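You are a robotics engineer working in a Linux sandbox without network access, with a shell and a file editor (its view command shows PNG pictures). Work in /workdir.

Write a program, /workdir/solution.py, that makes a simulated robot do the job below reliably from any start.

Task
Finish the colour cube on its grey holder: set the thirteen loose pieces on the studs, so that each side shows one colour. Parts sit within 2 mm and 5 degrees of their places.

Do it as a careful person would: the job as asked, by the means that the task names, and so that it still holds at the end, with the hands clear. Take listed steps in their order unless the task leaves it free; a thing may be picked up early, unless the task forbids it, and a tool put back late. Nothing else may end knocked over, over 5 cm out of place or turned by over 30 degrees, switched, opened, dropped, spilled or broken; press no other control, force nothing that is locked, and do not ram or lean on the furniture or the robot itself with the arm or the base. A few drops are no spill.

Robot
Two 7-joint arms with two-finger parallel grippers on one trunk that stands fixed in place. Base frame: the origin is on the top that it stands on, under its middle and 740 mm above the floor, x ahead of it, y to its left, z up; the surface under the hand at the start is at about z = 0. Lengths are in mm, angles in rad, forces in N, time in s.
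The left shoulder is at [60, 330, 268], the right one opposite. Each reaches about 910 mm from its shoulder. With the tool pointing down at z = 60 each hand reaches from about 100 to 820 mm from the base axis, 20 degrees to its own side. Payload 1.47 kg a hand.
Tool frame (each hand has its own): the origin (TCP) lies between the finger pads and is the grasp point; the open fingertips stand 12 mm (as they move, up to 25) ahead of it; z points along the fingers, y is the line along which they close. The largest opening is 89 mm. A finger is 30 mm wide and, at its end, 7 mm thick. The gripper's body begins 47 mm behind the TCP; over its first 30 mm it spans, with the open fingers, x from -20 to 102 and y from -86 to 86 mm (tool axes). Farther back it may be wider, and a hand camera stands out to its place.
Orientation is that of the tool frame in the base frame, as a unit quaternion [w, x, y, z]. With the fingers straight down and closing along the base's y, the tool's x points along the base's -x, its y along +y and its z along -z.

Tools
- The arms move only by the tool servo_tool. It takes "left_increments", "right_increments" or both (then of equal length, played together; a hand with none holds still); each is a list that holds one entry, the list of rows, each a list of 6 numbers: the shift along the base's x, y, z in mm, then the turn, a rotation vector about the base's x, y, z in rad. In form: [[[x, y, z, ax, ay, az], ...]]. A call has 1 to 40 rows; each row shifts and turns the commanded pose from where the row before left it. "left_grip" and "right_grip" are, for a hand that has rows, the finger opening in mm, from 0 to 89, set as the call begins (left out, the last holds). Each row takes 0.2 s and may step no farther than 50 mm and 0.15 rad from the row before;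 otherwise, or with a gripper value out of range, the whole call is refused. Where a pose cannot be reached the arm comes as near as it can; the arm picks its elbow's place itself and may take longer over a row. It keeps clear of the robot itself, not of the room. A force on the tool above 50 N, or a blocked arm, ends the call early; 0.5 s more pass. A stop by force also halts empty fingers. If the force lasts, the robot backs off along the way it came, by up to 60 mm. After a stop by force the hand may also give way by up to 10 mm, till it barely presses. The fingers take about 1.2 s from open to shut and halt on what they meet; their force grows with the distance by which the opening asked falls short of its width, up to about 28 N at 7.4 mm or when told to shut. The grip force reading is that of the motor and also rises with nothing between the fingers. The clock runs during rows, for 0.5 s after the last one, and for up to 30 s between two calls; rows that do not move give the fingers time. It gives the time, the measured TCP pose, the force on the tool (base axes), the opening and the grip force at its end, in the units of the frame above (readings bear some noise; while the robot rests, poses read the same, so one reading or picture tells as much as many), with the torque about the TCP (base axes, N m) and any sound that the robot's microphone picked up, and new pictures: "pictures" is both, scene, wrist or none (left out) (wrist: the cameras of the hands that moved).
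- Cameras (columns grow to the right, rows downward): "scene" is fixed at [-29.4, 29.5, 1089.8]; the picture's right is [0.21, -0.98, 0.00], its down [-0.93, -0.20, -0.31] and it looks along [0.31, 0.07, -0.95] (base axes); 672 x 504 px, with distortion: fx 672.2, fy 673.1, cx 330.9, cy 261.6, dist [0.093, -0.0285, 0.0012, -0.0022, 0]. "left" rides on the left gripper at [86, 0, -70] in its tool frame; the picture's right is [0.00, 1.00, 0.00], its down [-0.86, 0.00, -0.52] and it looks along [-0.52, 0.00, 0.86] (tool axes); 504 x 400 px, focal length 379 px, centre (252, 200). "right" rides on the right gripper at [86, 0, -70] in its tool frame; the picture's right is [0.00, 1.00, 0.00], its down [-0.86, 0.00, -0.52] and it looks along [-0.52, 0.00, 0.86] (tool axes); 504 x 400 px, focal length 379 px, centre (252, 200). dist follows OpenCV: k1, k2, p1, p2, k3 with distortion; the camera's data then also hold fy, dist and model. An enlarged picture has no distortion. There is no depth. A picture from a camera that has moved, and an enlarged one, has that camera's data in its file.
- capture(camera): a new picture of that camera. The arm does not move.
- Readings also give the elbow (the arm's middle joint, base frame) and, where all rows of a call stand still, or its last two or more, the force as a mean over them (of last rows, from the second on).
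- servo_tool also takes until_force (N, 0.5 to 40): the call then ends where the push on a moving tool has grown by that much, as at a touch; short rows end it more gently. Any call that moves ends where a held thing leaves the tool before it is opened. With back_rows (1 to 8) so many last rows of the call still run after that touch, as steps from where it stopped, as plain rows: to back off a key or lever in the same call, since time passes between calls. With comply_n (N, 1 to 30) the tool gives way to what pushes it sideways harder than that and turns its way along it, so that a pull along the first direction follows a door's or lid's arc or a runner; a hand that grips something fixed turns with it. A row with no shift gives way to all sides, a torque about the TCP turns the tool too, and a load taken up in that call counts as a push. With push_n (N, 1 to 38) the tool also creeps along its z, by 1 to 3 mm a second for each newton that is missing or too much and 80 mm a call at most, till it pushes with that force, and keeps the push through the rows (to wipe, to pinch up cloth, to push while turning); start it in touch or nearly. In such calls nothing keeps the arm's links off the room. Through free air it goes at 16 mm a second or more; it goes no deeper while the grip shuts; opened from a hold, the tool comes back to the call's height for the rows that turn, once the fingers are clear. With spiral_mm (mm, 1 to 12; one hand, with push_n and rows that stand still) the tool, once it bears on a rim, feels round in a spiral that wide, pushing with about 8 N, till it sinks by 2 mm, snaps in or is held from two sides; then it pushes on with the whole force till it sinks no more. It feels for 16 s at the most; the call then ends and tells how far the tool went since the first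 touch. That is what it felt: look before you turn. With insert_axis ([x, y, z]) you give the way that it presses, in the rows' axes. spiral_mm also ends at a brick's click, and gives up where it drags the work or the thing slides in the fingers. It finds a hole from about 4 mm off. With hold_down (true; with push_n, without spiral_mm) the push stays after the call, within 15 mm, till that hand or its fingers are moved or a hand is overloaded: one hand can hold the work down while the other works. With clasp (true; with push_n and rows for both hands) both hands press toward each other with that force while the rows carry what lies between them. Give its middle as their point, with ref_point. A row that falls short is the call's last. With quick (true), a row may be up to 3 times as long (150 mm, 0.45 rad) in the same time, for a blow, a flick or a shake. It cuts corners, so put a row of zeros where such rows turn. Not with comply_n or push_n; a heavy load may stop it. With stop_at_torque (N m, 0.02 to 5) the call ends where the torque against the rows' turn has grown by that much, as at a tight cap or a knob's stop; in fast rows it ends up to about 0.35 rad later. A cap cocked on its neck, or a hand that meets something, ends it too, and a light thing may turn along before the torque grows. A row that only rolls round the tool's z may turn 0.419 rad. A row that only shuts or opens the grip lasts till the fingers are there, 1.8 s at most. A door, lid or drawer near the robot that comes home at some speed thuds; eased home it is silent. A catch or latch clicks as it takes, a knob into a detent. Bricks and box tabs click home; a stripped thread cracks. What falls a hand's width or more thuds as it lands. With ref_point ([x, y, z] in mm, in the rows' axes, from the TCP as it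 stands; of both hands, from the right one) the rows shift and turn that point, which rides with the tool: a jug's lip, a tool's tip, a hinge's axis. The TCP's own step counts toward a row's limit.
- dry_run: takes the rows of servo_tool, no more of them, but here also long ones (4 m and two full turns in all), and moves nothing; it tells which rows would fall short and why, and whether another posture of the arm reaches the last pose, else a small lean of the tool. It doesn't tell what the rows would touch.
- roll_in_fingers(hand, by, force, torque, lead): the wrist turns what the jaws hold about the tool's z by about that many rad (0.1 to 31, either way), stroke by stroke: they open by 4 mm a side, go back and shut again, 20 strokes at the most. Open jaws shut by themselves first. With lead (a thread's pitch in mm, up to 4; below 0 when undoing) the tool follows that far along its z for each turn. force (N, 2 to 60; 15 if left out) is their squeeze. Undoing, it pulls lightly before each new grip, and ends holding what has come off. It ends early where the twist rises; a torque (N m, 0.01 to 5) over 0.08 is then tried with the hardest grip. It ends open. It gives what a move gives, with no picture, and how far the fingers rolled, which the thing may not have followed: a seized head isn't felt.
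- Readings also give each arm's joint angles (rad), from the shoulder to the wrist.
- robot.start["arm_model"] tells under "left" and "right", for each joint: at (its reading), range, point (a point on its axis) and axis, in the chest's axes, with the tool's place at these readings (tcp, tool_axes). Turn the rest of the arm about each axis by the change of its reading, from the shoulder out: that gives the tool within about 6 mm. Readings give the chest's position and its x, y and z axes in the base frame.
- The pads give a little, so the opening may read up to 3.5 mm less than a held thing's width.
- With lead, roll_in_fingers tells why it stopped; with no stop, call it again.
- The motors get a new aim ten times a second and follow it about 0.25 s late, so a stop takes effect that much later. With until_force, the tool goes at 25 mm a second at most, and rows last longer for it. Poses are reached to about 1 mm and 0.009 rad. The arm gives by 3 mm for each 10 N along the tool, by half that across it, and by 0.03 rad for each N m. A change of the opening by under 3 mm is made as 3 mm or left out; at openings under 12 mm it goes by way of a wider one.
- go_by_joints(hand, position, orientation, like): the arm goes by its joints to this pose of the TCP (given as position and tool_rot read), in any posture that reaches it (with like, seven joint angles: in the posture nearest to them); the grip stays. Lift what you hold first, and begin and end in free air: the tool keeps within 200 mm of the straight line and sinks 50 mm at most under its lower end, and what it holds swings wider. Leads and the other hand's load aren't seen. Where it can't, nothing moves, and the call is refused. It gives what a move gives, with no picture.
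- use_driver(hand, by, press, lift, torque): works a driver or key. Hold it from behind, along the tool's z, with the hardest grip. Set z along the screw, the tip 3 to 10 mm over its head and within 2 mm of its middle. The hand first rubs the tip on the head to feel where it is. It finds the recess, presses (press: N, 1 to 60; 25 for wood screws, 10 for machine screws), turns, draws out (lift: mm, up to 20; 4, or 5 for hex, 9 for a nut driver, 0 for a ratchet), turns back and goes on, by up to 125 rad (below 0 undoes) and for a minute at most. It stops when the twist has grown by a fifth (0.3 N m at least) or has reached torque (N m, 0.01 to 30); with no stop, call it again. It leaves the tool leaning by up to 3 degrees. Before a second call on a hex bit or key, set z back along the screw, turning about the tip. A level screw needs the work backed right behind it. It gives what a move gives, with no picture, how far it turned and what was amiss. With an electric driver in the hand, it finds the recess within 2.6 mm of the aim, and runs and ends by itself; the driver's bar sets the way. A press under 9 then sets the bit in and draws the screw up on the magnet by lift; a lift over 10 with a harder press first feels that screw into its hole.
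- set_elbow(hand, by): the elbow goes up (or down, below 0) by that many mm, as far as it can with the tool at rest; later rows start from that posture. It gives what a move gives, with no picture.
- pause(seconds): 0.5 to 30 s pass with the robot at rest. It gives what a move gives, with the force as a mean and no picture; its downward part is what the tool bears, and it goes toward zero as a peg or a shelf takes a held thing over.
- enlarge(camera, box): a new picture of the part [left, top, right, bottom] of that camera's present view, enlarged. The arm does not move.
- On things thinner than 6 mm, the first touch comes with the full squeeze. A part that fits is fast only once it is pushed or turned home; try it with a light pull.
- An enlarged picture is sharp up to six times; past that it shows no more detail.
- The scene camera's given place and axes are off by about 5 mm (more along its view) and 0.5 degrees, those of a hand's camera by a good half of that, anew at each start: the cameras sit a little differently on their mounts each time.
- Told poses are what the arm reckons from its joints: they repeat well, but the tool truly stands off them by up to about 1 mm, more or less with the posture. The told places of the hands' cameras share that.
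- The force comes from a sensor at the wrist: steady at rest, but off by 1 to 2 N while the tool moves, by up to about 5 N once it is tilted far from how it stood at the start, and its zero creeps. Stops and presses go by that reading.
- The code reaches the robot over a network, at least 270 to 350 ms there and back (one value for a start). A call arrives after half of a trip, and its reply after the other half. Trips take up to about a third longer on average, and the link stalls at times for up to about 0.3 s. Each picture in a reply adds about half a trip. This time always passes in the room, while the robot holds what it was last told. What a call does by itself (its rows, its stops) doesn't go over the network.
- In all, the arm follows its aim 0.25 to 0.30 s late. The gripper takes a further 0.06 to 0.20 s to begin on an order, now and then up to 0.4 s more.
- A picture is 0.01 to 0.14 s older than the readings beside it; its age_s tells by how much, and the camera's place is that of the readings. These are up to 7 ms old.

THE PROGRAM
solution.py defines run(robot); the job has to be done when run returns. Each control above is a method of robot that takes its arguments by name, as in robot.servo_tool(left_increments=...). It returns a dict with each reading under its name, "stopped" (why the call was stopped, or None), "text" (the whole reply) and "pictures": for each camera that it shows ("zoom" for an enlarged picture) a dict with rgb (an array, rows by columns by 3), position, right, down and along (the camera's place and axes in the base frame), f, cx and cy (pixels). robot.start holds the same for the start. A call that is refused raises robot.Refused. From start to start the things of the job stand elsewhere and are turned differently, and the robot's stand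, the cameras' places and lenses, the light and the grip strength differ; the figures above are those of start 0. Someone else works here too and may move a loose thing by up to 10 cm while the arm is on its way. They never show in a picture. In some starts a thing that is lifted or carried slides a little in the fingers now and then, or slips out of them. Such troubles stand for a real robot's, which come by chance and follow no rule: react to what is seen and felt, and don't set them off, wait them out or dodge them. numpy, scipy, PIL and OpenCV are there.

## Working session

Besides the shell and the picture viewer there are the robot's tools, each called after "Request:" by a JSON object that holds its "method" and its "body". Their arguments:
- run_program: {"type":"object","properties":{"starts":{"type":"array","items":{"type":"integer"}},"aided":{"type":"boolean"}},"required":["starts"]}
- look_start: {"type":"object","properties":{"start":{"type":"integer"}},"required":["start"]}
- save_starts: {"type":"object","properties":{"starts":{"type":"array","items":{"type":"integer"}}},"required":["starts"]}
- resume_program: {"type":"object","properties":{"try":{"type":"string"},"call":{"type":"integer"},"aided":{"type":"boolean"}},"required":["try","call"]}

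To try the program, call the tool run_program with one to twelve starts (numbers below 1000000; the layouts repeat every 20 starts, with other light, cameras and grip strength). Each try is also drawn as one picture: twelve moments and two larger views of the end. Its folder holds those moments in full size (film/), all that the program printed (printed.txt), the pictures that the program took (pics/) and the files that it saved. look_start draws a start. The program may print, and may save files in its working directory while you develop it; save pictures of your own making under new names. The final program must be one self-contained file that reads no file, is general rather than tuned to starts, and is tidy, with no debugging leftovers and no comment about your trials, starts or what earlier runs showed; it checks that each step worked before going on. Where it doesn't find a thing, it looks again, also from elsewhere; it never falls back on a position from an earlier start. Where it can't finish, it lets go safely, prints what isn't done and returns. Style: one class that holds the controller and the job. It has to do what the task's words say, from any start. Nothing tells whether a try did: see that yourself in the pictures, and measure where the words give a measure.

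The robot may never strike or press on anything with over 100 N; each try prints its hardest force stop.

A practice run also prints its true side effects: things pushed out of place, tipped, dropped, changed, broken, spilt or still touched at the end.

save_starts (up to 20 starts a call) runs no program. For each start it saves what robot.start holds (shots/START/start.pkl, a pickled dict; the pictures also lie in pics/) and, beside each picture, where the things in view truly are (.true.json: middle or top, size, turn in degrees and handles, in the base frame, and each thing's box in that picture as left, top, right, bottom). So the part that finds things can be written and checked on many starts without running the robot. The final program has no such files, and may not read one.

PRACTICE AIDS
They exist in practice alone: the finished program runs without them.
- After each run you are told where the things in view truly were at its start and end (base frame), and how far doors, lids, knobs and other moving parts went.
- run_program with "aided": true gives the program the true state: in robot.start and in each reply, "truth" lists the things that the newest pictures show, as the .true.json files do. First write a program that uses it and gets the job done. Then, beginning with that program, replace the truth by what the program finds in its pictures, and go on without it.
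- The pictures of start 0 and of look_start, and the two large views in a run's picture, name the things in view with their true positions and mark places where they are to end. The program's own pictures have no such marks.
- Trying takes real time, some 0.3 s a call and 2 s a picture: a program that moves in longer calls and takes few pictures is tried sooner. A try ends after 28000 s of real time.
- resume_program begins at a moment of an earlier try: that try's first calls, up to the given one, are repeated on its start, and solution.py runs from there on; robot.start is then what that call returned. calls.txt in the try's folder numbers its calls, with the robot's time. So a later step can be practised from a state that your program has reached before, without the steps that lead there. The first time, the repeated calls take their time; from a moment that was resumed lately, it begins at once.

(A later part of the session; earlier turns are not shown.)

Request:
{"method": "run_program", "body": {"starts": [2,3,4,5,6,8,9,11,12,13], "aided": true}}

```text
start 2: the program ran to its end; ended at 768 s after 422 calls; force stops 0; side effects: none; picture: runs/013_start2/film.png
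truly, at the start (base frame, mm): studded piece middle [270.0, 166.0, 17.0], turned 25.0 degrees; studded piece middle [259.0, -233.0, 17.0], turned -124.0 degrees; studded piece middle [303.0, -115.0, 17.0], turned 92.0 degrees; studded piece middle [201.0, 267.0, 17.0], turned 14.0 degrees; plain piece middle [269.0, -160.0, 12.0], turned 6.0 degrees; edge piece middle [424.0, 19.0, 12.0], turned -84.0 degrees; edge piece middle [345.0, 189.0, 12.0], turned 26.0 degrees; edge piece middle [129.0, -90.0, 12.0], turned -94.0 degrees; edge piece middle [419.0, 209.0, 12.0], turned -166.0 degrees; corner piece middle [404.0, 109.0, 12.0], turned -10.0 degrees; corner piece middle [246.0, 382.0, 12.0], turned -35.0 degrees; corner piece middle [128.0, 135.0, 12.0], turned -88.0 degrees; corner piece middle [54.0, 135.0, 12.0], turned 64.0 degrees; cube leaflet middle [583.0, 40.0, 133.0], turned -90.0 degrees; tennis ball middle [444.0, 365.0, 33.0], turned 98.0 degrees
truly, at the end (base frame, mm): studded piece middle [314.0, 65.0, 59.0], turned -90.0 degrees; studded piece middle [314.0, 15.0, 59.0], turned -90.0 degrees; studded piece middle [264.0, 15.0, 59.0], turned -90.0 degrees; studded piece middle [264.0, 65.0, 59.0], turned -90.0 degrees; plain piece middle [289.0, 40.0, 80.0], turned -180.0 degrees; edge piece middle [314.0, 40.0, 80.0], turned -89.0 degrees; edge piece middle [264.0, 40.0, 80.0], turned -90.0 degrees; edge piece middle [289.0, 65.0, 80.0], turned -90.0 degrees; edge piece middle [289.0, 15.0, 80.0], turned -90.0 degrees; corner piece middle [314.0, 65.0, 80.0], turned -91.0 degrees; corner piece middle [314.0, 15.0, 80.0], turned -90.0 degrees; corner piece middle [264.0, 15.0, 80.0], turned -89.0 degrees; corner piece middle [264.0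, 65.0, 80.0], turned -90.0 degrees; tennis ball middle [444.0, 365.0, 33.0], turned 98.0 degrees; fan motor middle [369.0, -540.0, 11.0], turned -90.0 degrees; fan shell middle [247.0, -560.0, 11.0], turned -87.0 degrees
[128 233] pick ((1, -1, 1), 'right', 0, None) [ 259.3 -231.9   41.9] None [ 0.  0. 30.] 0
[176 312] pick ((-1, 1, 1), 'right', 1, None) [201.4 267.   42.5] None [ 0.  0. 30.] 0
[328 592] pick ((1, -1, 2), 'left', 1, (0.35, 0.35)) [249.7 380.1  34. ] True [-4.  0. 22.] 0
[334 605] set_down [272.8 205.2  77.9] True
[422 768] END open [] pics 123 real 873

start 3: the program ran to its end; ended at 814 s after 477 calls; force stops 0; side effects: none; picture: runs/013_start3/film.png
truly, at the start (base frame, mm): studded piece middle [191.0, 96.0, 17.0], turned 31.0 degrees; studded piece middle [238.0, -135.0, 17.0], turned 40.0 degrees; studded piece middle [307.0, 243.0, 17.0], turned 140.0 degrees; plain piece middle [384.0, -109.0, 12.0], turned -79.0 degrees; edge piece middle [457.0, -7.0, 12.0], turned 103.0 degrees; edge piece middle [244.0, -59.0, 12.0], turned 50.0 degrees; edge piece middle [386.0, -178.0, 12.0], turned -126.0 degrees; edge piece middle [256.0, 95.0, 12.0], turned -24.0 degrees; corner piece middle [352.0, -296.0, 12.0], turned -107.0 degrees; corner piece middle [413.0, 143.0, 12.0], turned 48.0 degrees; corner piece middle [435.0, -203.0, 12.0], turned -58.0 degrees; corner piece middle [411.0, -26.0, 12.0], turned 21.0 degrees; cube leaflet middle [617.0, -69.0, 133.0], turned -94.0 degrees; tennis ball middle [489.0, 322.0, 33.0], turned 77.0 degrees
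truly, at the end (base frame, mm): studded piece middle [364.0, 15.0, 59.0], turned -91.0 degrees; studded piece middle [364.0, -35.0, 59.0], turned -89.0 degrees; studded piece middle [314.0, -35.0, 59.0], turned -90.0 degrees; studded piece middle [314.0, 15.0, 59.0], turned -90.0 degrees; plain piece middle [339.0, -10.0, 80.0], turned 90.0 degrees; edge piece middle [364.0, -10.0, 80.0], turned -90.0 degrees; edge piece middle [314.0, -10.0, 80.0], turned -90.0 degrees; edge piece middle [339.0, 15.0, 80.0], turned -90.0 degrees; edge piece middle [339.0, -35.0, 80.0], turned -90.0 degrees; corner piece middle [364.0, 15.0, 80.0], turned -89.0 degrees; corner piece middle [364.0, -35.0, 80.0], turned -89.0 degrees; corner piece middle [314.0, -35.0, 80.0], turned -90.0 degrees; corner piece middle [314.0, 15.0, 80.0], turned -90.0 degrees; tennis ball middle [489.0, 322.0, 33.0], turned 77.0 degrees; fan motor middle [419.0, -590.0, 11.0], turned -90.0 degrees
[164 260] pick ((-1, -1, 1), 'left', 0, (0, 0)) [ 190.2 -248.1   34. ] True [-4.  0. 22.] 0
[170 273] set_down [334.5 146.4  79. ] True
[295 491] STOP ['move', 'travel', 'place'] [362.0, -73.6, 144.2] stopped in row 8 (right hand): the held thing left the tool; the comma
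[295 491] place (0, 1, 2) False
[296 492] lose [361.7 -73.6 145. ] None
[389 653] inhand (1, -1, 2) 3 (array([ 0.6, -0.2,  4.3]), -0.2) 1.0 corn [  1.2   0.  -35. ] yaw -89.0 tilt 0
[428 721] pick ((-1, 1, 2), 'right', 3, (0, 0)) [414.4 -24.2  34. ] True [-4.  0. 22.] -0.3
[434 733] set_down [ 335.8 -186.3   79.5] True
[477 814] END open [] pics 145 real 972

start 4: the program ran to its end; ended at 690 s after 422 calls; force stops 0; side effects: none; picture: runs/013_start4/film.png
truly, at the start (base frame, mm): studded piece middle [219.0, -68.0, 17.0], turned 119.0 degrees; studded piece middle [269.0, -411.0, 17.0], turned -87.0 degrees; studded piece middle [342.0, -162.0, 17.0], turned -32.0 degrees; plain piece middle [432.0, 32.0, 12.0], turned 123.0 degrees; edge piece middle [384.0, 115.0, 12.0], turned 79.0 degrees; edge piece middle [412.0, -336.0, 12.0], turned 75.0 degrees; edge piece middle [336.0, -209.0, 12.0], turned -78.0 degrees; edge piece middle [411.0, -154.0, 12.0], turned 168.0 degrees; corner piece middle [338.0, 60.0, 12.0], turned -120.0 degrees; corner piece middle [454.0, 282.0, 12.0], turned -115.0 degrees; corner piece middle [286.0, -232.0, 12.0], turned 20.0 degrees; cube leaflet middle [588.0, -99.0, 133.0], turned -89.0 degrees; fan motor middle [419.0, -640.0, 11.0], turned -90.0 degrees; fan shell middle [297.0, -660.0, 11.0], turned -87.0 degrees; fan rotor middle [434.0, -735.0, 10.0], turned -90.0 degrees; tennis ball middle [558.0, 258.0, 33.0], turned 70.0 degrees
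truly, at the end (base frame, mm): studded piece middle [364.0, -85.0, 59.0], turned -90.0 degrees; studded piece middle [314.0, -85.0, 59.0], turned -89.0 degrees; studded piece middle [314.0, -35.0, 59.0], turned -90.0 degrees; plain piece middle [339.0, -60.0, 80.0], turned -90.0 degrees; edge piece middle [364.0, -60.0, 80.0], turned -90.0 degrees; edge piece middle [314.0, -60.0, 80.0], turned -90.0 degrees; edge piece middle [339.0, -35.0, 80.0], turned -90.0 degrees; edge piece middle [339.0, -85.0, 80.0], turned -90.0 degrees; corner piece middle [364.0, -35.0, 80.0], turned -89.0 degrees; corner piece middle [364.0, -84.0, 80.0], turned -90.0 degrees; corner piece middle [314.0, -85.0, 80.0], turned -90.0 degrees; corner piece middle [314.0, -34.0, 80.0], turned -90.0 degrees; tennis ball middle [558.0, 258.0, 33.0], turned 70.0 degrees; cube leaflet middle [588.0, -99.0, 133.0], turned -89.0 degrees
[149 240] pick ((-1, -1, 1), 'right', 3, None) [ 268.5 -411.8   42.1] None [ 0.  0. 30.] 0
[150 243] pick ((-1, -1, 1), 'right', 2, None) [ 268.5 -411.8   42.1] None [ 0.  0. 30.] 0
[156 256] pick ((-1, -1, 1), 'right', 0, (0, 0)) [ 272.5 -411.6   34.1] True [-4.  0. 22.] 0
[162 266] set_down [ 336.2 -308.3   79.1] True
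[172 277] pick ((-1, -1, 1), 'left', 3, None) [ 331.4 -308.3   42.2] None [ 0.  0. 30.] 0
[176 277] pick ((-1, -1, 1), 'left', 2, None) [ 331.4 -308.3   42.2] None [ 0.  0. 30.] 0
[422 690] END open [] pics 126 real 863

start 5: the program ran to its end; ended at 651 s after 393 calls; force stops 0; side effects: none; picture: runs/013_start5/film.png
truly, at the start (base frame, mm): studded piece middle [269.0, 93.0, 17.0], turned -165.0 degrees; studded piece middle [474.0, 22.0, 17.0], turned -134.0 degrees; studded piece middle [149.0, 47.0, 17.0], turned -172.0 degrees; studded piece middle [335.0, 219.0, 17.0], turned -132.0 degrees; plain piece middle [223.0, -132.0, 12.0], turned -134.0 degrees; edge piece middle [436.0, -50.0, 12.0], turned -127.0 degrees; edge piece middle [311.0, -143.0, 12.0], turned -12.0 degrees; edge piece middle [463.0, -104.0, 12.0], turned 144.0 degrees; edge piece middle [474.0, 167.0, 12.0], turned -62.0 degrees; corner piece middle [380.0, -322.0, 12.0], turned 55.0 degrees; corner piece middle [408.0, -107.0, 12.0], turned 3.0 degrees; corner piece middle [342.0, 143.0, 12.0], turned 174.0 degrees; corner piece middle [318.0, 297.0, 12.0], turned 21.0 degrees; tennis ball middle [486.0, 310.0, 33.0], turned 68.0 degrees; cube leaflet middle [634.0, 7.0, 133.0], turned -90.0 degrees
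truly, at the end (base frame, mm): studded piece middle [364.0, 15.0, 59.0], turned -90.0 degrees; studded piece middle [364.0, -35.0, 59.0], turned -90.0 degrees; studded piece middle [314.0, -35.0, 59.0], turned -90.0 degrees; studded piece middle [314.0, 15.0, 59.0], turned -90.0 degrees; plain piece middle [339.0, -10.0, 80.0], turned -1.0 degrees; edge piece middle [364.0, -10.0, 80.0], turned -90.0 degrees; edge piece middle [314.0, -10.0, 80.0], turned -90.0 degrees; edge piece middle [339.0, 15.0, 80.0], turned -90.0 degrees; edge piece middle [339.0, -35.0, 80.0], turned -90.0 degrees; corner piece middle [364.0, 15.0, 80.0], turned -90.0 degrees; corner piece middle [364.0, -35.0, 80.0], turned -90.0 degrees; corner piece middle [314.0, -35.0, 80.0], turned -90.0 degrees; corner piece middle [314.0, 15.0, 80.0], turned -90.0 degrees; fan motor middle [419.0, -590.0, 11.0], turned -90.0 degrees
[393 651] END open [] pics 120 real 767

start 6: the program ran to its end; ended at 682 s after 402 calls; force stops 0; side effects: none; picture: runs/013_start6/film.png
truly, at the start (base frame, mm): studded piece middle [483.0, 397.0, 17.0], turned -161.0 degrees; studded piece middle [391.0, -275.0, 17.0], turned 106.0 degrees; studded piece middle [488.0, -84.0, 17.0], turned 50.0 degrees; studded piece middle [446.0, 222.0, 17.0], turned 179.0 degrees; plain piece middle [391.0, -124.0, 12.0], turned 161.0 degrees; edge piece middle [393.0, 221.0, 12.0], turned 25.0 degrees; edge piece middle [343.0, -53.0, 12.0], turned -90.0 degrees; edge piece middle [312.0, 226.0, 12.0], turned -84.0 degrees; edge piece middle [403.0, 284.0, 12.0], turned -50.0 degrees; corner piece middle [391.0, -13.0, 12.0], turned 49.0 degrees; corner piece middle [489.0, 321.0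, 12.0], turned -50.0 degrees; corner piece middle [255.0, -145.0, 12.0], turned 109.0 degrees; corner piece middle [325.0, -104.0, 12.0], turned -132.0 degrees; cube leaflet middle [633.0, 90.0, 133.0], turned -90.0 degrees; tennis ball middle [575.0, 383.0, 33.0], turned 102.0 degrees
truly, at the end (base frame, mm): studded piece middle [364.0, 65.0, 59.0], turned -90.0 degrees; studded piece middle [314.0, 65.0, 59.0], turned -90.0 degrees; studded piece middle [314.0, 115.0, 59.0], turned -90.0 degrees; plain piece middle [339.0, 90.0, 80.0], turned -90.0 degrees; edge piece middle [364.0, 90.0, 80.0], turned -90.0 degrees; edge piece middle [314.0, 90.0, 80.0], turned -90.0 degrees; edge piece middle [339.0, 115.0, 80.0], turned -89.0 degrees; edge piece middle [339.0, 65.0, 80.0], turned -90.0 degrees; corner piece middle [364.0, 115.0, 80.0], turned -90.0 degrees; corner piece middle [364.0, 65.0, 80.0], turned -90.0 degrees; corner piece middle [314.0, 65.0, 80.0], turned -90.0 degrees; corner piece middle [313.0, 115.0, 80.0], turned -90.0 degrees; fan motor middle [419.0, -490.0, 11.0], turned -90.0 degrees; tennis ball middle [575.0, 383.0, 33.0], turned 102.0 degrees; fan shell middle [297.0, -510.0, 11.0], turned -87.0 degrees; fan rotor middle [434.0, -585.0, 10.0], turned -90.0 degrees
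[402 682] END open [] pics 124 real 857

start 8: the program ran to its end; ended at 875 s after 536 calls; force stops 0; side effects: cc is still touched; picture: runs/013_start8/film.png
truly, at the start (base frame, mm): studded piece middle [342.0, 345.0, 17.0], turned 134.0 degrees; studded piece middle [316.0, 126.0, 17.0], turned 89.0 degrees; studded piece middle [444.0, -25.0, 17.0], turned -149.0 degrees; studded piece middle [449.0, 25.0, 17.0], turned -124.0 degrees; plain piece middle [506.0, -27.0, 12.0], turned 8.0 degrees; edge piece middle [404.0, 148.0, 12.0], turned -6.0 degrees; edge piece middle [234.0, -163.0, 12.0], turned 126.0 degrees; edge piece middle [145.0, 18.0, 12.0], turned -54.0 degrees; edge piece middle [331.0, 242.0, 12.0], turned 94.0 degrees; corner piece middle [432.0, 79.0, 12.0], turned 166.0 degrees; corner piece middle [137.0, 116.0, 12.0], turned -11.0 degrees; corner piece middle [162.0, -269.0, 12.0], turned 139.0 degrees; corner piece middle [441.0, 266.0, 12.0], turned -14.0 degrees; tennis ball middle [491.0, 340.0, 33.0], turned 79.0 degrees; cube leaflet middle [633.0, -10.0, 133.0], turned -90.0 degrees
truly, at the end (base frame, mm): studded piece middle [364.0, -35.0, 59.0], turned -91.0 degrees; studded piece middle [314.0, -35.0, 59.0], turned -90.0 degrees; studded piece middle [314.0, 15.0, 59.0], turned -90.0 degrees; plain piece middle [339.0, -10.0, 80.0], turned -180.0 degrees; edge piece middle [364.0, -10.0, 80.0], turned -90.0 degrees; edge piece middle [314.0, -10.0, 80.0], turned -90.0 degrees; edge piece middle [339.0, 15.0, 80.0], turned -90.0 degrees; edge piece middle [339.0, -35.0, 80.0], turned -90.0 degrees; corner piece middle [364.0, 15.0, 80.0], turned -91.0 degrees; corner piece middle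 [364.0, -35.0, 80.0], turned -91.0 degrees; corner piece middle [357.0, 329.0, 339.0], turned 90.0 degrees; corner piece middle [441.0, 266.0, 12.0], turned -14.0 degrees; tennis ball middle [491.0, 340.0, 33.0], turned 79.0 degrees; fan motor middle [419.0, -590.0, 11.0], turned -90.0 degrees
[499 820] pick ((-1, -1, 2), 'left', 1, (0, 0)) [ 165.9 -268.9   34.2] None [-4.  0. 22.] 0
[503 820] pick ((-1, -1, 2), 'left', 1, (0.35, 0.35)) [ 160.1 -263.7   34.2] None [-4.  0. 22.] 0
[506 833] pick ((-1, -1, 2), 'left', 0, (0.35, 0.35)) [ 165.4 -263.4   34.2] None [-4.  0. 22.] 0
[519 850] pick ((-1, -1, 2), 'left', 3, None) [ 160.6 -271.    42.1] None [ 0.  0. 30.] 0
[523 850] pick ((-1, -1, 2), 'left', 2, None) [ 160.6 -271.    42.1] None [ 0.  0. 30.] 0
[527 850] pick ((-1, -1, 2), 'left', 1, None) [ 160.6 -271.    42.1] None [ 0.  0. 30.] 0
[533 868] pick ((-1, -1, 2), 'left', 2, (-0.35, -0.35)) [ 168.  -262.5   31.4] True [-4.  0. 22.] 0
[533 868] EXC there is no free place to lay a piece down
[536 875] END open [(-1, -1, 2), (-1, 1, 2)] pics 183 real 1022

start 9: the program ran to its end; ended at 462 s after 298 calls; force stops 0; side effects: none; picture: runs/013_start9/film.png
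truly, at the start (base frame, mm): studded piece middle [359.0, 45.0, 17.0], turned 36.0 degrees; studded piece middle [194.0, -336.0, 17.0], turned -58.0 degrees; studded piece middle [417.0, -154.0, 17.0], turned 158.0 degrees; studded piece middle [86.0, -163.0, 17.0], turned -118.0 degrees; plain piece middle [364.0, -299.0, 12.0], turned 111.0 degrees; edge piece middle [268.0, 130.0, 12.0], turned 119.0 degrees; edge piece middle [431.0, 23.0, 12.0], turned 62.0 degrees; edge piece middle [302.0, -292.0, 12.0], turned 149.0 degrees; edge piece middle [149.0, -88.0, 12.0], turned -13.0 degrees; corner piece middle [388.0, -98.0, 12.0], turned -140.0 degrees; corner piece middle [78.0, -68.0, 12.0], turned -56.0 degrees; corner piece middle [188.0, -242.0, 12.0], turned 47.0 degrees; corner piece middle [329.0, -209.0, 12.0], turned -124.0 degrees; tennis ball middle [514.0, 151.0, 33.0], turned 118.0 degrees; cube leaflet middle [583.0, -155.0, 133.0], turned -91.0 degrees
truly, at the end (base frame, mm): studded piece middle [314.0, -85.0, 59.0], turned -90.0 degrees; studded piece middle [314.0, -135.0, 59.0], turned -90.0 degrees; studded piece middle [417.0, -154.0, 17.0], turned 158.0 degrees; studded piece middle [86.0, -163.0, 17.0], turned -118.0 degrees; plain piece middle [364.0, -299.0, 12.0], turned 111.0 degrees; edge piece middle [268.0, 130.0, 12.0], turned 119.0 degrees; edge piece middle [431.0, 23.0, 12.0], turned 62.0 degrees; edge piece middle [302.0, -292.0, 12.0], turned 149.0 degrees; edge piece middle [149.0, -88.0, 12.0], turned -13.0 degrees; corner piece middle [388.0, -98.0, 12.0], turned -140.0 degrees; corner piece middle [78.0, -68.0, 12.0], turned -56.0 degrees; corner piece middle [188.0, -242.0, 12.0], turned 47.0 degrees; corner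 piece middle [329.0, -209.0, 12.0], turned -124.0 degrees; cube leaflet middle [583.0, -155.0, 133.0], turned -91.0 degrees; tennis ball middle [514.0, 151.0, 33.0], turned 118.0 degrees
[298 460] EXC the left arm does not reach its rest
[298 460] END open [(-1, -1, 1), (-1, 1, 1), (0, 0, 2), (1, 0, 2), (-1, 0, 2), (0, 1, 2), (0, -1, 2), (1, 1, 2), (1, -1, 2), (-1, -1, 2), (-1, 1, 2)] pics 171 real 650

start 11: the program ran to its end; ended at 681 s after 476 calls; force stops 0; side effects: cc is still touched; picture: runs/013_start11/film.png
truly, at the start (base frame, mm): studded piece middle [350.0, 322.0, 17.0], turned -142.0 degrees; studded piece middle [387.0, -132.0, 17.0], turned -8.0 degrees; studded piece middle [347.0, -228.0, 17.0], turned -82.0 degrees; studded piece middle [160.0, 31.0, 17.0], turned -90.0 degrees; edge piece middle [163.0, 80.0, 12.0], turned -116.0 degrees; edge piece middle [377.0, -82.0, 12.0], turned -85.0 degrees; edge piece middle [276.0, -193.0, 12.0], turned -106.0 degrees; corner piece middle [226.0, 76.0, 12.0], turned -124.0 degrees; corner piece middle [56.0, 180.0, 12.0], turned 147.0 degrees; corner piece middle [354.0, 44.0, 12.0], turned 124.0 degrees; corner piece middle [355.0, -182.0, 12.0], turned -18.0 degrees; cube leaflet middle [533.0, -60.0, 133.0], turned -90.0 degrees; tennis ball middle [432.0, 244.0, 33.0], turned 92.0 degrees
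truly, at the end (base frame, mm): studded piece middle [264.0, -35.0, 59.0], turned -90.0 degrees; studded piece middle [264.0, -85.0, 59.0], turned -90.0 degrees; studded piece middle [214.0, -85.0, 59.0], turned -90.0 degrees; studded piece middle [214.0, -35.0, 59.0], turned -90.0 degrees; plain piece middle [239.0, -60.0, 80.0], turned 0.0 degrees; edge piece middle [264.0, -60.0, 80.0], turned -90.0 degrees; edge piece middle [214.0, -60.0, 80.0], turned -90.0 degrees; edge piece middle [239.0, -85.0, 80.0], turned -90.0 degrees; corner piece middle [264.0, -35.0, 80.0], turned -91.0 degrees; corner piece middle [356.0, -329.0, 338.0], turned 180.0 degrees; corner piece middle [354.0, 44.0, 12.0], turned 124.0 degrees; corner piece middle [355.0, -182.0, 12.0], turned -18.0 degrees; tennis ball middle [432.0, 244.0, 33.0], turned 92.0 degrees; cube leaflet middle [533.0, -60.0, 133.0], turned -90.0 degrees
[447 653] pick (None, 'right', 1, (0, 0)) [ 53.7 182.5  34.4] None [-4.  0. 22.] 0
[451 653] pick (None, 'right', 0, (0, 0)) [ 59.2 183.6  34.4] None [-4.  0. 22.] 0
[455 653] pick (None, 'right', 0, (0.35, 0.35)) [ 54.9 177.1  34.4] None [-4.  0. 22.] 0
[459 653] pick (None, 'right', 1, (0.35, 0.35)) [ 60.2 178.2  34.4] None [-4.  0. 22.] 0
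[463 653] pick (None, 'right', 3, (0.35, 0.35)) [ 53.8 182.4  34.4] None [-4.  0. 22.] 0
[467 653] pick (None, 'right', 2, (0, 0)) [ 53.9 177.7  34.4] None [-4.  0. 22.] -0.3
[473 675] pick (None, 'right', 3, (-0.35, -0.35)) [ 66.5 174.1  31.6] True [-4.  0. 22.] 0
[473 675] EXC there is no free place to lay a piece down
[476 681] END open [(1, -1, 2), (-1, -1, 2), (-1, 1, 2)] pics 148 real 841

start 12: the program ran to its end; ended at 553 s after 318 calls; force stops 0; side effects: cc is still touched; picture: runs/013_start12/film.png
truly, at the start (base frame, mm): studded piece middle [446.0, 245.0, 17.0], turned -67.0 degrees; studded piece middle [398.0, -132.0, 17.0], turned -7.0 degrees; studded piece middle [453.0, 20.0, 17.0], turned 174.0 degrees; studded piece middle [472.0, 85.0, 17.0], turned -109.0 degrees; plain piece middle [211.0, -233.0, 12.0], turned 128.0 degrees; edge piece middle [278.0, 88.0, 12.0], turned 105.0 degrees; edge piece middle [483.0, -332.0, 12.0], turned -13.0 degrees; edge piece middle [349.0, -189.0, 12.0], turned -163.0 degrees; edge piece middle [110.0, -25.0, 12.0], turned -113.0 degrees; corner piece middle [456.0, -139.0, 12.0], turned -48.0 degrees; corner piece middle [247.0, -4.0, 12.0], turned 130.0 degrees; corner piece middle [359.0, 121.0, 12.0], turned 81.0 degrees; corner piece middle [425.0, 165.0, 12.0], turned 149.0 degrees; cube leaflet middle [633.0, 4.0, 133.0], turned -91.0 degrees; tennis ball middle [559.0, 300.0, 33.0], turned 67.0 degrees
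truly, at the end (base frame, mm): studded piece middle [364.0, 15.0, 59.0], turned -90.0 degrees; studded piece middle [364.0, -35.0, 59.0], turned -89.0 degrees; studded piece middle [314.0, -35.0, 59.0], turned -90.0 degrees; studded piece middle [314.0, 15.0, 59.0], turned -90.0 degrees; plain piece middle [339.0, -10.0, 80.0], turned -90.0 degrees; edge piece middle [364.0, -10.0, 80.0], turned -90.0 degrees; edge piece middle [314.0, -10.0, 80.0], turned -90.0 degrees; edge piece middle [356.0, 330.0, 338.0], turned -44.0 degrees; edge piece middle [110.0, -25.0, 12.0], turned -113.0 degrees; corner piece middle [456.0, -139.0, 12.0], turned -48.0 degrees; corner piece middle [247.0, -4.0, 12.0], turned 130.0 degrees; corner piece middle [359.0, 121.0, 12.0], turned 81.0 degrees; corner piece middle [425.0, 165.0, 12.0], turned 149.0 degrees; tennis ball middle [559.0, 300.0, 33.0], turned 67.0 degrees; fan motor middle [419.0, -590.0, 11.0], turned -90.0 degrees
[145 247] pick ((1, -1, 1), 'right', 0, None) [ 397.3 -132.    42. ] False [ 0.  0. 30.] 0
[187 316] inhand (-1, -1, 1) 2 (array([-0. ,  0. ,  2.7]), -0.2) 1.0 stud [  0.4   0.3 -29. ] yaw -90.0 tilt 0
[290 498] STOP ['move', 'travel', 'place'] [343.3, -91.5, 133.5] stopped in row 9 (right hand): the held thing left the tool; the comma
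[290 498] place (0, 1, 2) False
[291 498] lose [343.5 -91.5 145.5] None
[307 527] pick (None, 'right', 2, (0, 0)) [500.9   6.1 146.4] False [-4.  0. 22.] 0
[315 547] pick ((0, 1, 2), 'left', 4, (0, 1.08)) [ 317.3 -146.7   34.5] True [-4.  0. 22.] 0
[315 547] EXC there is no free place to lay a piece down
[318 553] END open [(0, 1, 2), (0, -1, 2), (1, 1, 2), (1, -1, 2), (-1, -1, 2), (-1, 1, 2)] pics 109 real 727

start 13: the program ran to its end; ended at 709 s after 429 calls; force stops 0; side effects: none; picture: runs/013_start13/film.png
truly, at the start (base frame, mm): studded piece middle [451.0, 269.0, 17.0], turned -118.0 degrees; studded piece middle [226.0, 52.0, 17.0], turned 9.0 degrees; studded piece middle [212.0, -203.0, 17.0], turned 155.0 degrees; studded piece middle [417.0, 52.0, 17.0], turned 143.0 degrees; plain piece middle [452.0, -97.0, 12.0], turned -161.0 degrees; edge piece middle [427.0, 114.0, 12.0], turned 172.0 degrees; edge piece middle [477.0, 2.0, 12.0], turned -10.0 degrees; edge piece middle [146.0, -215.0, 12.0], turned 166.0 degrees; edge piece middle [373.0, -232.0, 12.0], turned 17.0 degrees; corner piece middle [389.0, -393.0, 12.0], turned -101.0 degrees; corner piece middle [176.0, 145.0, 12.0], turned -169.0 degrees; corner piece middle [271.0, -164.0, 12.0], turned -10.0 degrees; corner piece middle [347.0, 80.0, 12.0], turned 16.0 degrees; tennis ball middle [583.0, 214.0, 33.0], turned 99.0 degrees; cube leaflet middle [633.0, -60.0, 133.0], turned -90.0 degrees
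truly, at the end (base frame, mm): studded piece middle [364.0, -85.0, 59.0], turned -90.0 degrees; studded piece middle [314.0, -85.0, 59.0], turned -90.0 degrees; studded piece middle [314.0, -35.0, 59.0], turned -90.0 degrees; plain piece middle [339.0, -60.0, 80.0], turned 0.0 degrees; edge piece middle [364.0, -60.0, 80.0], turned -90.0 degrees; edge piece middle [314.0, -60.0, 80.0], turned -90.0 degrees; edge piece middle [339.0, -35.0, 80.0], turned -90.0 degrees; edge piece middle [339.0, -85.0, 80.0], turned -90.0 degrees; corner piece middle [364.0, -35.0, 80.0], turned -90.0 degrees; corner piece middle [364.0, -85.0, 80.0], turned -90.0 degrees; corner piece middle [314.0, -85.0, 80.0], turned -90.0 degrees; corner piece middle [314.0, -35.0, 80.0], turned -89.0 degrees; tennis ball middle [583.0, 214.0, 33.0], turned 99.0 degrees
[253 422] pick ((0, 1, 2), 'left', 3, None) [ 150.4 -215.8   41.9] None [ 4.  0. 30.] 0
[257 422] pick ((0, 1, 2), 'left', 1, None) [ 150.4 -215.8   41.9] None [-4.  0. 30.] 0
[261 422] pick ((0, 1, 2), 'left', 0, None) [ 146.5 -214.8   41.9] None [ 0.  0. 30.] 0
[265 422] pick ((0, 1, 2), 'left', 2, None) [ 146.5 -214.8   41.9] None [ 0.  0. 30.] 0
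[269 422] pick ((0, 1, 2), 'left', 3, (0, 0)) [ 142.6 -213.9   33.9] None [-4.  0. 22.] 0
[273 422] pick ((0, 1, 2), 'left', 1, (0, 0)) [ 150.4 -215.8   33.9] None [-4.  0. 22.] 0
[279 442] pick ((0, 1, 2), 'left', 0, (0.35, 0.35)) [ 147.4 -211.2   33.9] True [-4.  0. 22.] 0
[285 455] set_down [314.7 181.9  77.7] True
[429 708] END open [] pics 121 real 824
```

```bash
cd /workdir && echo S8; grep -n "" runs/013_start8/trace.txt | tail -75 | cut -c1-230
```

```text
S8
556:[478 820] REFUSED go_by_joints ['swing', 'travel', 'pick'] it found no way there; nothing moved
557:[479 820] REFUSED go_by_joints ['swing', 'travel', 'pick'] it found no way there; nothing moved
558:[479 820] pick ((-1, -1, 2), 'left', 3, None) [ 162.9 -266.2   42.2] None [ 0.  0. 30.] 0
559:[480 820] dry ['travel', 'pick', 'handle'] left hand would fall short: row 23, 24, 25 (row 23: the arm would meet the other arm; short by 32.0 mm and 0.035 rad; no clear posture reaches the last pose from here; it does with th
560:[481 820] REFUSED go_by_joints ['swing', 'travel', 'pick'] it found no way there; nothing moved
561:[482 820] REFUSED go_by_joints ['swing', 'travel', 'pick'] it found no way there; nothing moved
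562:[483 820] REFUSED go_by_joints ['swing', 'travel', 'pick'] it found no way there; nothing moved
563:[483 820] pick ((-1, -1, 2), 'left', 2, None) [ 162.9 -266.2   42.2] None [ 0.  0. 30.] 0
564:[484 820] dry ['travel', 'pick', 'handle'] left hand would fall short: row 22, 23, 24, 25 (row 22: the arm would meet the other arm; short by 6.0 mm and 0.0 rad; no clear posture reaches the last pose from here)
565:[485 820] REFUSED go_by_joints ['swing', 'travel', 'pick'] it found no way there; nothing moved
566:[486 820] REFUSED go_by_joints ['swing', 'travel', 'pick'] it found no way there; nothing moved
567:[487 820] REFUSED go_by_joints ['swing', 'travel', 'pick'] it found no way there; nothing moved
568:[487 820] pick ((-1, -1, 2), 'left', 1, None) [ 162.9 -266.2   42.2] None [ 0.  0. 30.] 0
569:[488 820] dry ['travel', 'pick', 'handle'] left hand would fall short: row 23, 24, 25 (row 23: the arm would meet the other arm; short by 26.0 mm and 0.035 rad; no clear posture reaches the last pose from here; it does with th
570:[489 820] REFUSED go_by_joints ['swing', 'travel', 'pick'] it found no way there; nothing moved
571:[490 820] REFUSED go_by_joints ['swing', 'travel', 'pick'] it found no way there; nothing moved
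572:[491 820] REFUSED go_by_joints ['swing', 'travel', 'pick'] it found no way there; nothing moved
573:[491 820] pick ((-1, -1, 2), 'left', 2, (0, 0)) [ 165.6 -263.2   34.2] None [-4.  0. 22.] 0
574:[492 820] dry ['travel', 'pick', 'handle'] left hand would fall short: row 23, 24, 25 (row 23: the arm would meet the other arm; short by 33.0 mm and 0.192 rad; no clear posture reaches the last pose from here)
575:[493 820] REFUSED go_by_joints ['swing', 'travel', 'pick'] it found no way there; nothing moved
576:[494 820] REFUSED go_by_joints ['swing', 'travel', 'pick'] it found no way there; nothing moved
577:[495 820] REFUSED go_by_joints ['swing', 'travel', 'pick'] it found no way there; nothing moved
578:[495 820] pick ((-1, -1, 2), 'left', 3, (0, 0)) [ 159.9 -263.6   34.2] None [-4.  0. 22.] 0
579:[496 820] dry ['travel', 'pick', 'handle'] left hand would fall short: row 22, 23, 24, 25 (row 22: the arm would meet the other arm; short by 4.0 mm and 0.0 rad; no clear posture reaches the last pose from here)
580:[497 820] REFUSED go_by_joints ['swing', 'travel', 'pick'] it found no way there; nothing moved
581:[498 820] REFUSED go_by_joints ['swing', 'travel', 'pick'] it found no way there; nothing moved
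582:[499 820] REFUSED go_by_joints ['swing', 'travel', 'pick'] it found no way there; nothing moved
583:[499 820] pick ((-1, -1, 2), 'left', 1, (0, 0)) [ 165.9 -268.9   34.2] None [-4.  0. 22.] 0
584:[500 820] dry ['travel', 'pick', 'handle'] left hand would fall short: row 22, 23, 24, 25 (row 22: the arm would meet the other arm; short by 25.0 mm and 0.035 rad; no clear posture reaches the last pose from here)
585:[501 820] REFUSED go_by_joints ['swing', 'travel', 'pick'] it found no way there; nothing moved
586:[502 820] REFUSED go_by_joints ['swing', 'travel', 'pick'] it found no way there; nothing moved
587:[503 820] REFUSED go_by_joints ['swing', 'travel', 'pick'] it found no way there; nothing moved
588:[503 820] pick ((-1, -1, 2), 'left', 1, (0.35, 0.35)) [ 160.1 -263.7   34.2] None [-4.  0. 22.] 0
589:[504 820] dry ['travel', 'pick', 'handle'] left hand would fall short: row 23, 24, 25 (row 23: the arm would meet the other arm; short by 17.0 mm and 0.07 rad; no clear posture reaches the last pose from here; it does with the
590:[505 833]    swing/travel/pick left [174.4, -252.2, 224.5] o 88.8 F [-0.3, -0.9, -1.0]  
591:[506 833] dry ['travel', 'pick', 'handle'] left hand would fall short: row 1, 2 (row 1: the arm would meet the other arm; short by 116.0 mm and 0.0 rad; no clear posture reaches the last pose from here; it does with the tool t
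592:[506 833] pick ((-1, -1, 2), 'left', 0, (0.35, 0.35)) [ 165.4 -263.4   34.2] None [-4.  0. 22.] 0
593:[507 838]    swing/survey/advance left [259.8, -88.1, 280.1] o 88.8 F [0.0, -0.9, -0.9]  
594:[508 838]    wall 604.0
595:[509 838]   examine [ 163.9 -267.7   12.5] [ 163.6 -267.4   12.4] P,,,,U 0.96 corn [-1.6 -1.6 -0.4] yaw 139.0 tilt 0
596:[509 838] observed 2 known 0 of 2 chance 1.07
597:[510 844]    swing/park/use left [360.1, 330.2, 359.5] o 88.8 F [0.2, -0.8, -0.8]  
598:[511 846]    swing/survey/advance right [419.5, -249.8, 280.1] o 88.8 F [-0.3, 0.1, -0.2]  
599:[512 846]    wall 604.0
600:[513 846]   examine [ 163.6 -267.4   12.4] [ 160.6 -271.    12.1] PP,,,.,UU 1.0 corn [ 1.4  2.  -0.1] yaw 139.0 tilt 0
601:[514 846]   examine [  58.7 -282.7   12.5] NONE q 0.26 corn [103.3  13.7  -0.5] yaw 139.0 tilt 0
602:[514 846] observed 2 known 2 of 2 chance 0.93
603:[515 850]    swing/park/use right [360.1, -330.4, 360.5] o 88.8 F [-0.8, 0.0, 0.3]  
604:[516 850] dry ['travel', 'pick', 'handle'] left hand would fall short: row 23, 24, 25, 26 (row 23: the arm would meet the other arm; short by 12.0 mm and 0.07 rad; no clear posture reaches the last pose from here)
605:[517 850] REFUSED go_by_joints ['swing', 'travel', 'pick'] it found no way there; nothing moved
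606:[518 850] REFUSED go_by_joints ['swing', 'travel', 'pick'] it found no way there; nothing moved
607:[519 850] REFUSED go_by_joints ['swing', 'travel', 'pick'] it found no way there; nothing moved
608:[519 850] pick ((-1, -1, 2), 'left', 3, None) [ 160.6 -271.    42.1] None [ 0.  0. 30.] 0
609:[520 850] dry ['travel', 'pick', 'handle'] left hand would fall short: row 23, 24, 25, 26 (row 23: the arm would meet the other arm; short by 8.0 mm and 0.017 rad; no clear posture reaches the last pose from here; it does with
610:[521 850] REFUSED go_by_joints ['swing', 'travel', 'pick'] it found no way there; nothing moved
611:[522 850] REFUSED go_by_joints ['swing', 'travel', 'pick'] it found no way there; nothing moved
612:[523 850] REFUSED go_by_joints ['swing', 'travel', 'pick'] it found no way there; nothing moved
613:[523 850] pick ((-1, -1, 2), 'left', 2, None) [ 160.6 -271.    42.1] None [ 0.  0. 30.] 0
614:[524 850] dry ['travel', 'pick', 'handle'] left hand would fall short: row 23, 24, 25, 26 (row 23: the arm would meet the other arm; short by 13.0 mm and 0.017 rad; no clear posture reaches the last pose from here)
615:[525 850] REFUSED go_by_joints ['swing', 'travel', 'pick'] it found no way there; nothing moved
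616:[526 850] REFUSED go_by_joints ['swing', 'travel', 'pick'] it found no way there; nothing moved
617:[527 850] REFUSED go_by_joints ['swing', 'travel', 'pick'] it found no way there; nothing moved
618:[527 850] pick ((-1, -1, 2), 'left', 1, None) [ 160.6 -271.    42.1] None [ 0.  0. 30.] 0
619:[529 862]    move/travel/pick left [177.8, -251.6, 74.3] o 34.8 F [0.0, -1.1, -0.5]  
620:[530 862]   examine [ 160.6 -271.    12.1] [ 163.2 -268.9   12.7] PPP,,,.,UUU 1.0 corn [-1.2 -0.1 -0.7] yaw 139.0 tilt 0
621:[531 864]    move/pick/handle left [175.1, -255.2, 53.2] o 34.8 F [0.4, -0.4, -0.7]  
622:[532 865]    move/pick/handle left [170.4, -261.6, 32.3] o 34.8 F [0.1, -0.6, -0.8]  
623:[533 868]    grip/pick/handle left [170.5, -261.4, 32.3] o 24.3 F [0.1, -0.7, -0.7]  
624:[533 868] pick ((-1, -1, 2), 'left', 2, (-0.35, -0.35)) [ 168.  -262.5   31.4] True [-4.  0. 22.] 0
625:[533 868] EXC there is no free place to lay a piece down
626:[534 870]    move/swing/park left [170.1, -261.4, 225.6] o 24.3 F [0.0, -0.6, -1.1]  
627:[535 874]    swing/park/run left [359.5, 330.3, 359.8] o 24.3 F [0.0, -0.7, -0.8]  
628:[536 875]    swing/park/run right [360.4, -329.7, 359.9] o 88.8 F [-0.3, 0.1, 0.0]  
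629:[536 875] palette [[-64.0, -77.0, 11.0], [-136.0, 14.0, -8.0], [-38.0, -30.0, -94.0], [-26.0, 62.0, 48.0], [-70.0, 20.0, -96.0], [0.0, 0.0, 0.0]]
630:[536 875] END open [(-1, -1, 2), (-1, 1, 2)] pics 183 real 1022
```

```bash
cd /workdir && echo S9; grep -v "examine\|   fit" runs/013_start9/trace.txt | tail -90 | cut -c1-200
```

```text
S9
[231 366]    move/go/lower left [315.3, -137.5, 114.8] o 24.3 F [0.5, -0.1, -0.2]  
[232 368]    move/go/lower left [314.4, -137.8, 96.4] o 24.3 F [0.5, 0.2, -0.1]  
[233 369]    move/go/lower left [313.6, -135.5, 96.5] o 24.3 F [2.7, -0.5, -0.3]  
[234 369] inhand (1, -1, 1) 0 (array([ 0. , -0. , -0.1]), -0.0) 1.0 stud [ -0.6   0.5 -26.5] yaw -90.0 tilt 0
[235 372]    move/lower/place left [313.8, -135.5, 93.4] o 24.3 F [1.3, -0.1, -0.2] stopped in row 6 (left hand): the force on the tool changed by as much as was asked; the c 
[236 374]    grip/place/handle left [312.1, -135.6, 93.5] o 27.3 F [-0.5, -1.3, 0.0]  
[237 376]    move/place/handle left [312.7, -135.1, 108.8] o 27.3 F [0.6, 0.1, -0.3]  
[237 376] place (1, -1, 1) True
[238 378]    move/check/handle left [312.4, -135.1, 145.4] o 88.8 F [0.6, 0.0, -0.4]  
[239 379]    move/swing/travel left [312.5, -136.0, 225.8] o 88.8 F [0.3, 0.1, -0.3]  
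[240 382]    swing/travel/check left [342.2, -163.8, 225.4] o 88.8 F [0.8, 0.1, -0.2]  
[242 383]    move/travel/check left [342.4, -163.1, 145.6] o 88.8 F [0.5, -0.2, 0.0]  
[243 383] check (1, -1, 1) True stud [-0.1  0.1  3.5] yaw -90.0 tilt 0
[244 386]    move/swing/survey left [342.5, -163.2, 225.0] o 88.8 F [0.1, -0.1, -0.6]  
[244 386]    wall veto ['swing', 'survey', 'advance', 'build']
[244 386]    wall veto ['swing', 'survey', 'advance', 'build']
[244 386]    wall veto ['swing', 'survey', 'advance', 'build']
[245 389]    swing/survey/advance left [369.2, -31.0, 279.7] o 88.8 F [0.5, -0.3, -0.6]  
[246 389]    wall 500.0
[247 389] observed 11 known 10 of 11 chance 0.51
[248 392]    swing/survey/advance left [369.2, -30.9, 279.7] o 88.8 F [0.4, 0.0, -0.3]  
[249 392]    wall 500.0
[250 392] observed 11 known 10 of 11 chance 0.51
[250 392]    wall veto ['swing', 'survey', 'advance', 'build']
[250 392]    wall veto ['swing', 'survey', 'advance', 'build']
[250 392]    wall veto ['swing', 'survey', 'advance', 'build']
[251 399]    swing/survey/advance left [209.0, -30.8, 279.9] o 88.8 F [0.4, -0.1, 0.0]  
[252 399]    wall 500.0
[253 399] observed 11 known 10 of 11 chance 0.51
[254 403]    swing/survey/advance left [209.1, -30.9, 279.8] o 88.8 F [0.5, -0.3, 0.1]  
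[255 403]    wall 500.0
[256 403] observed 11 known 10 of 11 chance 0.51
[257 407]    swing/survey/advance left [209.1, -30.9, 279.8] o 88.8 F [0.4, -0.2, 0.0]  
[258 407]    wall 500.0
[259 407] observed 11 known 10 of 11 chance 0.51
[260 411]    swing/survey/advance left [209.1, -30.9, 279.8] o 88.8 F [0.7, -0.3, -0.2]  
[261 411]    wall 500.0
[262 411] observed 11 known 10 of 11 chance 0.51
[263 415]    swing/survey/advance left [209.1, -30.9, 279.8] o 88.8 F [0.6, -0.3, 0.1]  
[264 415]    wall 500.0
[265 415] observed 11 known 10 of 11 chance 0.51
[266 420]    swing/survey/advance left [209.1, -30.9, 279.8] o 88.8 F [0.5, -0.2, 0.0]  
[267 420]    wall 500.0
[268 420] observed 11 known 10 of 11 chance 0.51
[269 424]    swing/survey/advance left [209.1, -30.9, 279.8] o 88.8 F [0.6, -0.3, 0.0]  
[270 424]    wall 500.0
[271 424] observed 11 known 10 of 11 chance 0.51
[272 428]    swing/survey/advance left [209.1, -30.9, 279.8] o 88.8 F [0.5, -0.2, -0.1]  
[273 428]    wall 500.0
[274 428] observed 11 known 10 of 11 chance 0.51
[275 432]    swing/survey/advance left [209.1, -30.9, 279.8] o 88.8 F [0.5, -0.4, 0.1]  
[276 432]    wall 500.0
[277 432] observed 11 known 10 of 11 chance 0.51
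[278 436]    swing/survey/advance left [209.1, -30.9, 279.8] o 88.8 F [0.6, -0.4, 0.0]  
[279 436]    wall 500.0
[280 436] observed 11 known 10 of 11 chance 0.51
[281 440]    swing/survey/advance left [209.1, -30.9, 279.8] o 88.8 F [0.4, -0.3, 0.0]  
[282 440]    wall 500.0
[283 440] observed 11 known 10 of 11 chance 0.51
[284 444]    swing/survey/advance left [209.1, -30.9, 279.8] o 88.8 F [0.7, -0.4, 0.0]  
[285 444]    wall 500.0
[286 444] observed 11 known 10 of 11 chance 0.51
[287 448]    swing/survey/advance left [209.1, -30.9, 279.8] o 88.8 F [0.6, -0.7, 0.0]  
[288 448]    wall 500.0
[289 448] observed 11 known 10 of 11 chance 0.51
[290 452]    swing/survey/advance left [209.1, -30.9, 279.8] o 88.8 F [0.6, -0.3, 0.1]  
[291 452]    wall 500.0
[292 452] observed 11 known 10 of 11 chance 0.51
[293 456]    swing/survey/advance left [209.1, -30.9, 279.8] o 88.8 F [0.3, -0.2, 0.1]  
[294 456]    wall 500.0
[295 456] observed 11 known 10 of 11 chance 0.51
[296 460]    swing/survey/advance left [209.1, -30.9, 279.8] o 88.8 F [0.7, -0.1, -0.1]  
[297 460]    wall 500.0
[298 460] observed 11 known 10 of 11 chance 0.51
[298 460]    wall veto ['swing', 'park', 'use', 'travel']
[298 460]    wall veto ['swing', 'park', 'use', 'travel']
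[298 460]    wall veto ['swing', 'park', 'use', 'travel']
[298 460]    wall veto ['swing', 'park', 'use', 'travel']
[298 460]    wall veto ['swing', 'park', 'use', 'travel']
[298 460]    wall veto ['swing', 'park', 'use', 'travel']
[298 460] EXC the left arm does not reach its rest
[298 460]    wall veto ['swing', 'park', 'run']
[298 460]    wall veto ['swing', 'park', 'run']
[298 460]    wall veto ['swing', 'park', 'run']
[298 460]    wall veto ['swing', 'park', 'run']
[298 460]    wall veto ['swing', 'park', 'run']
[298 460]    wall veto ['swing', 'park', 'run']
[298 460] EXC2 the left arm does not reach its rest
[298 460] palette [[-64.0, -77.0, 12.0], [-138.0, 14.0, -9.0], [-38.0, -29.0, -90.0], [-26.0, 63.0, 49.0], [-64.0, 20.0, -90.0], [0.0, 0.0, 0.0]]
[298 460] END open [(-1, -1, 1), (-1, 1, 1), (0, 0, 2), (1, 0, 2), (-1, 0, 2), (0, 1, 2), (0, -1, 2), (1, 1, 2), (1, -1, 2), (-1, -1, 2), (-1, 1, 2)] pics 171 real 650
```

```bash
cd /workdir && echo S11; grep -v "examine\|   fit\|REFUSED" runs/013_start11/trace.txt | tail -42 | cut -c1-260; echo S13; grep "dry" runs/013_start13/trace.txt | cut -c1-260; echo S2;  grep "dry\|veto" runs/013_start2/trace.txt | cut -c1-260; echo S4;  grep "dry\|veto" runs/013_start4/trace.txt | cut -c1-260
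```

```text
S11
[429 639]    wall 544.0
[429 639] observed 3 known 2 of 3 chance 1.5
[430 642]    swing/survey/advance right [239.9, -139.3, 279.8] o 88.8 F [0.0, 0.1, 0.3]  
[431 642]    wall 544.0
[431 642] observed 3 known 2 of 3 chance 1.5
[432 645]    swing/survey/advance right [239.9, -139.3, 279.8] o 88.8 F [0.0, 0.2, 0.2]  
[433 645]    wall 544.0
[433 645] observed 3 known 2 of 3 chance 1.5
[434 647]    swing/survey/advance right [239.9, -139.3, 279.8] o 88.8 F [0.0, 0.2, 0.3]  
[435 647]    wall 544.0
[435 647] observed 3 known 2 of 3 chance 1.5
[436 650]    swing/survey/advance right [239.9, -139.3, 279.8] o 88.8 F [0.0, 0.2, 0.3]  
[437 650]    wall 544.0
[437 650] observed 3 known 2 of 3 chance 1.5
[438 653]    swing/survey/advance right [239.9, -139.3, 279.8] o 88.8 F [0.0, 0.2, 0.1]  
[439 653]    wall 544.0
[439 653] observed 3 known 2 of 3 chance 1.5
[440 653] dry ['travel', 'pick', 'handle'] right hand would fall short: row 13, 14, 15, 16 (row 13: the arm would meet the other arm; short by 11.0 mm and 0.035 rad; no clear posture reaches the last pose from here; it does with the tool turne
[443 653] pick (None, 'right', 3, (0, 0)) [ 60.4 178.1  34.4] None [-4.  0. 22.] 0
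[444 653] dry ['travel', 'pick', 'handle'] right hand would fall short: row 14, 15, 16, 17, 18, 19 (row 14: the arm would meet the other arm; short by 20.0 mm and 0.227 rad; no clear posture reaches the last pose from here; it does with the to
[447 653] pick (None, 'right', 1, (0, 0)) [ 53.7 182.5  34.4] None [-4.  0. 22.] 0
[448 653] dry ['travel', 'pick', 'handle'] right hand would fall short: row 13, 14, 15, 16 (row 13: the arm would meet the other arm; short by 18.0 mm and 0.122 rad; no clear posture reaches the last pose from here; it does with the tool turne
[451 653] pick (None, 'right', 0, (0, 0)) [ 59.2 183.6  34.4] None [-4.  0. 22.] 0
[452 653] dry ['travel', 'pick', 'handle'] right hand would fall short: row 13, 14, 15 (row 13: the arm would meet the other arm; short by 22.0 mm and 0.157 rad; another posture of the arm reaches the last pose)
[455 653] pick (None, 'right', 0, (0.35, 0.35)) [ 54.9 177.1  34.4] None [-4.  0. 22.] 0
[456 653] dry ['travel', 'pick', 'handle'] right hand would fall short: row 16, 17, 18, 19, 20 (row 16: the arm would meet the other arm; short by 17.0 mm and 0.209 rad; another posture of the arm reaches the last pose)
[459 653] pick (None, 'right', 1, (0.35, 0.35)) [ 60.2 178.2  34.4] None [-4.  0. 22.] 0
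[460 653] dry ['travel', 'pick', 'handle'] right hand would fall short: row 12, 13, 14, 15, 16 (row 12: the arm would meet the other arm; short by 28.0 mm and 0.07 rad; no clear posture reaches the last pose from here; it does with the tool tu
[463 653] pick (None, 'right', 3, (0.35, 0.35)) [ 53.8 182.4  34.4] None [-4.  0. 22.] 0
[464 653] dry ['travel', 'pick', 'handle'] right hand would fall short: row 20, 21, 22, 23, 24 (row 20: the arm would meet the other arm; short by 10.0 mm and 0.14 rad; no clear posture reaches the last pose from here; it does with the tool tu
[467 653] pick (None, 'right', 2, (0, 0)) [ 53.9 177.7  34.4] None [-4.  0. 22.] -0.3
[469 670]    move/travel/pick right [79.4, 165.9, 73.6] o 35.2 F [0.0, 0.3, 0.1]  
[471 671]    move/pick/handle right [73.0, 170.8, 52.8] o 35.2 F [0.4, 0.7, 0.2]  
[472 673]    move/pick/handle right [66.1, 175.5, 32.2] o 35.2 F [-0.1, 0.3, 0.3]  
[473 675]    grip/pick/handle right [66.2, 175.4, 32.3] o 24.4 F [-0.2, 0.3, 0.3]  
[473 675] pick (None, 'right', 3, (-0.35, -0.35)) [ 66.5 174.1  31.6] True [-4.  0. 22.] 0
[473 675] EXC there is no free place to lay a piece down
[474 677]    swing/park/run left [359.8, 329.6, 360.0] o 88.3 F [-0.2, -0.5, 0.0]  
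[475 678]    move/swing/park right [66.1, 175.3, 116.7] o 24.4 F [0.0, 0.2, 0.1]  
[476 681]    swing/park/run right [360.1, -330.2, 360.1] o 24.4 F [-0.1, 0.2, -0.1]  
[476 681] palette [[-62.0, -78.0, 12.0], [-133.0, 10.0, -9.0], [-39.0, -32.0, -93.0], [-26.0, 60.0, 47.0], [-60.0, 19.0, -81.0], [0.0, 0.0, 0.0]]
[476 681] END open [(1, -1, 2), (-1, -1, 2), (-1, 1, 2)] pics 148 real 841
S13
[249 419] dry ['travel', 'pick', 'handle'] left hand would fall short: row 8, 10 (row 8: the arm would meet the other arm; short by 18.0 mm and 0.017 rad; no clear posture reaches the last pose from here; it does with the tool turned by [-0.26
[254 422] dry ['travel', 'pick', 'handle'] left hand would fall short: row 12, 13, 14 (row 12: the arm would meet the other arm; short by 8.0 mm and 0.122 rad; no clear posture reaches the last pose from here; it does with the tool turned by [
[258 422] dry ['travel', 'pick', 'handle'] left hand would fall short: row 7, 8, 9, 10 (row 7: the arm would meet the other arm; short by 17.0 mm and 0.105 rad; no clear posture reaches the last pose from here; it does with the tool turned by 
[262 422] dry ['travel', 'pick', 'handle'] left hand would fall short: row 17, 18, 19 (row 17: the arm would meet the other arm; short by 10.0 mm and 0.227 rad; another posture of the arm reaches the last pose)
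[266 422] dry ['travel', 'pick', 'handle'] left hand would fall short: row 8, 9, 10 (row 8: the arm would meet the other arm; short by 18.0 mm and 0.017 rad; no clear posture reaches the last pose from here; it does with the tool turned by [-0
[270 422] dry ['travel', 'pick', 'handle'] left hand would fall short: row 12, 13, 14 (row 12: the arm would meet the other arm; short by 8.0 mm and 0.122 rad; no clear posture reaches the last pose from here; it does with the tool turned by [
S2
[173 312] dry ['travel', 'pick', 'handle'] right hand would fall short: row 22, 23 (row 22: the arm would meet the other arm; short by 7.0 mm and 0.035 rad; another posture of the arm reaches the last pose)
S4
[169 277] dry ['travel', 'pick', 'handle'] left hand would fall short: row 21, 22, 23, 24, 25, 26 (row 21: the arm would meet the other arm; short by 5.0 mm and 0.017 rad; another posture of the arm reaches the last pose)
[173 277] dry ['travel', 'pick', 'handle'] left hand would fall short: row 21, 22, 23, 24, 25, 26 (row 21: the arm would meet the other arm; short by 6.0 mm and 0.035 rad; another posture of the arm reaches the last pose)
[364 592]    wall veto ['reachable', 'travel', 'pick', 'handle']
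[365 594]    wall veto ['swing', 'travel', 'pick', 'handle']
```

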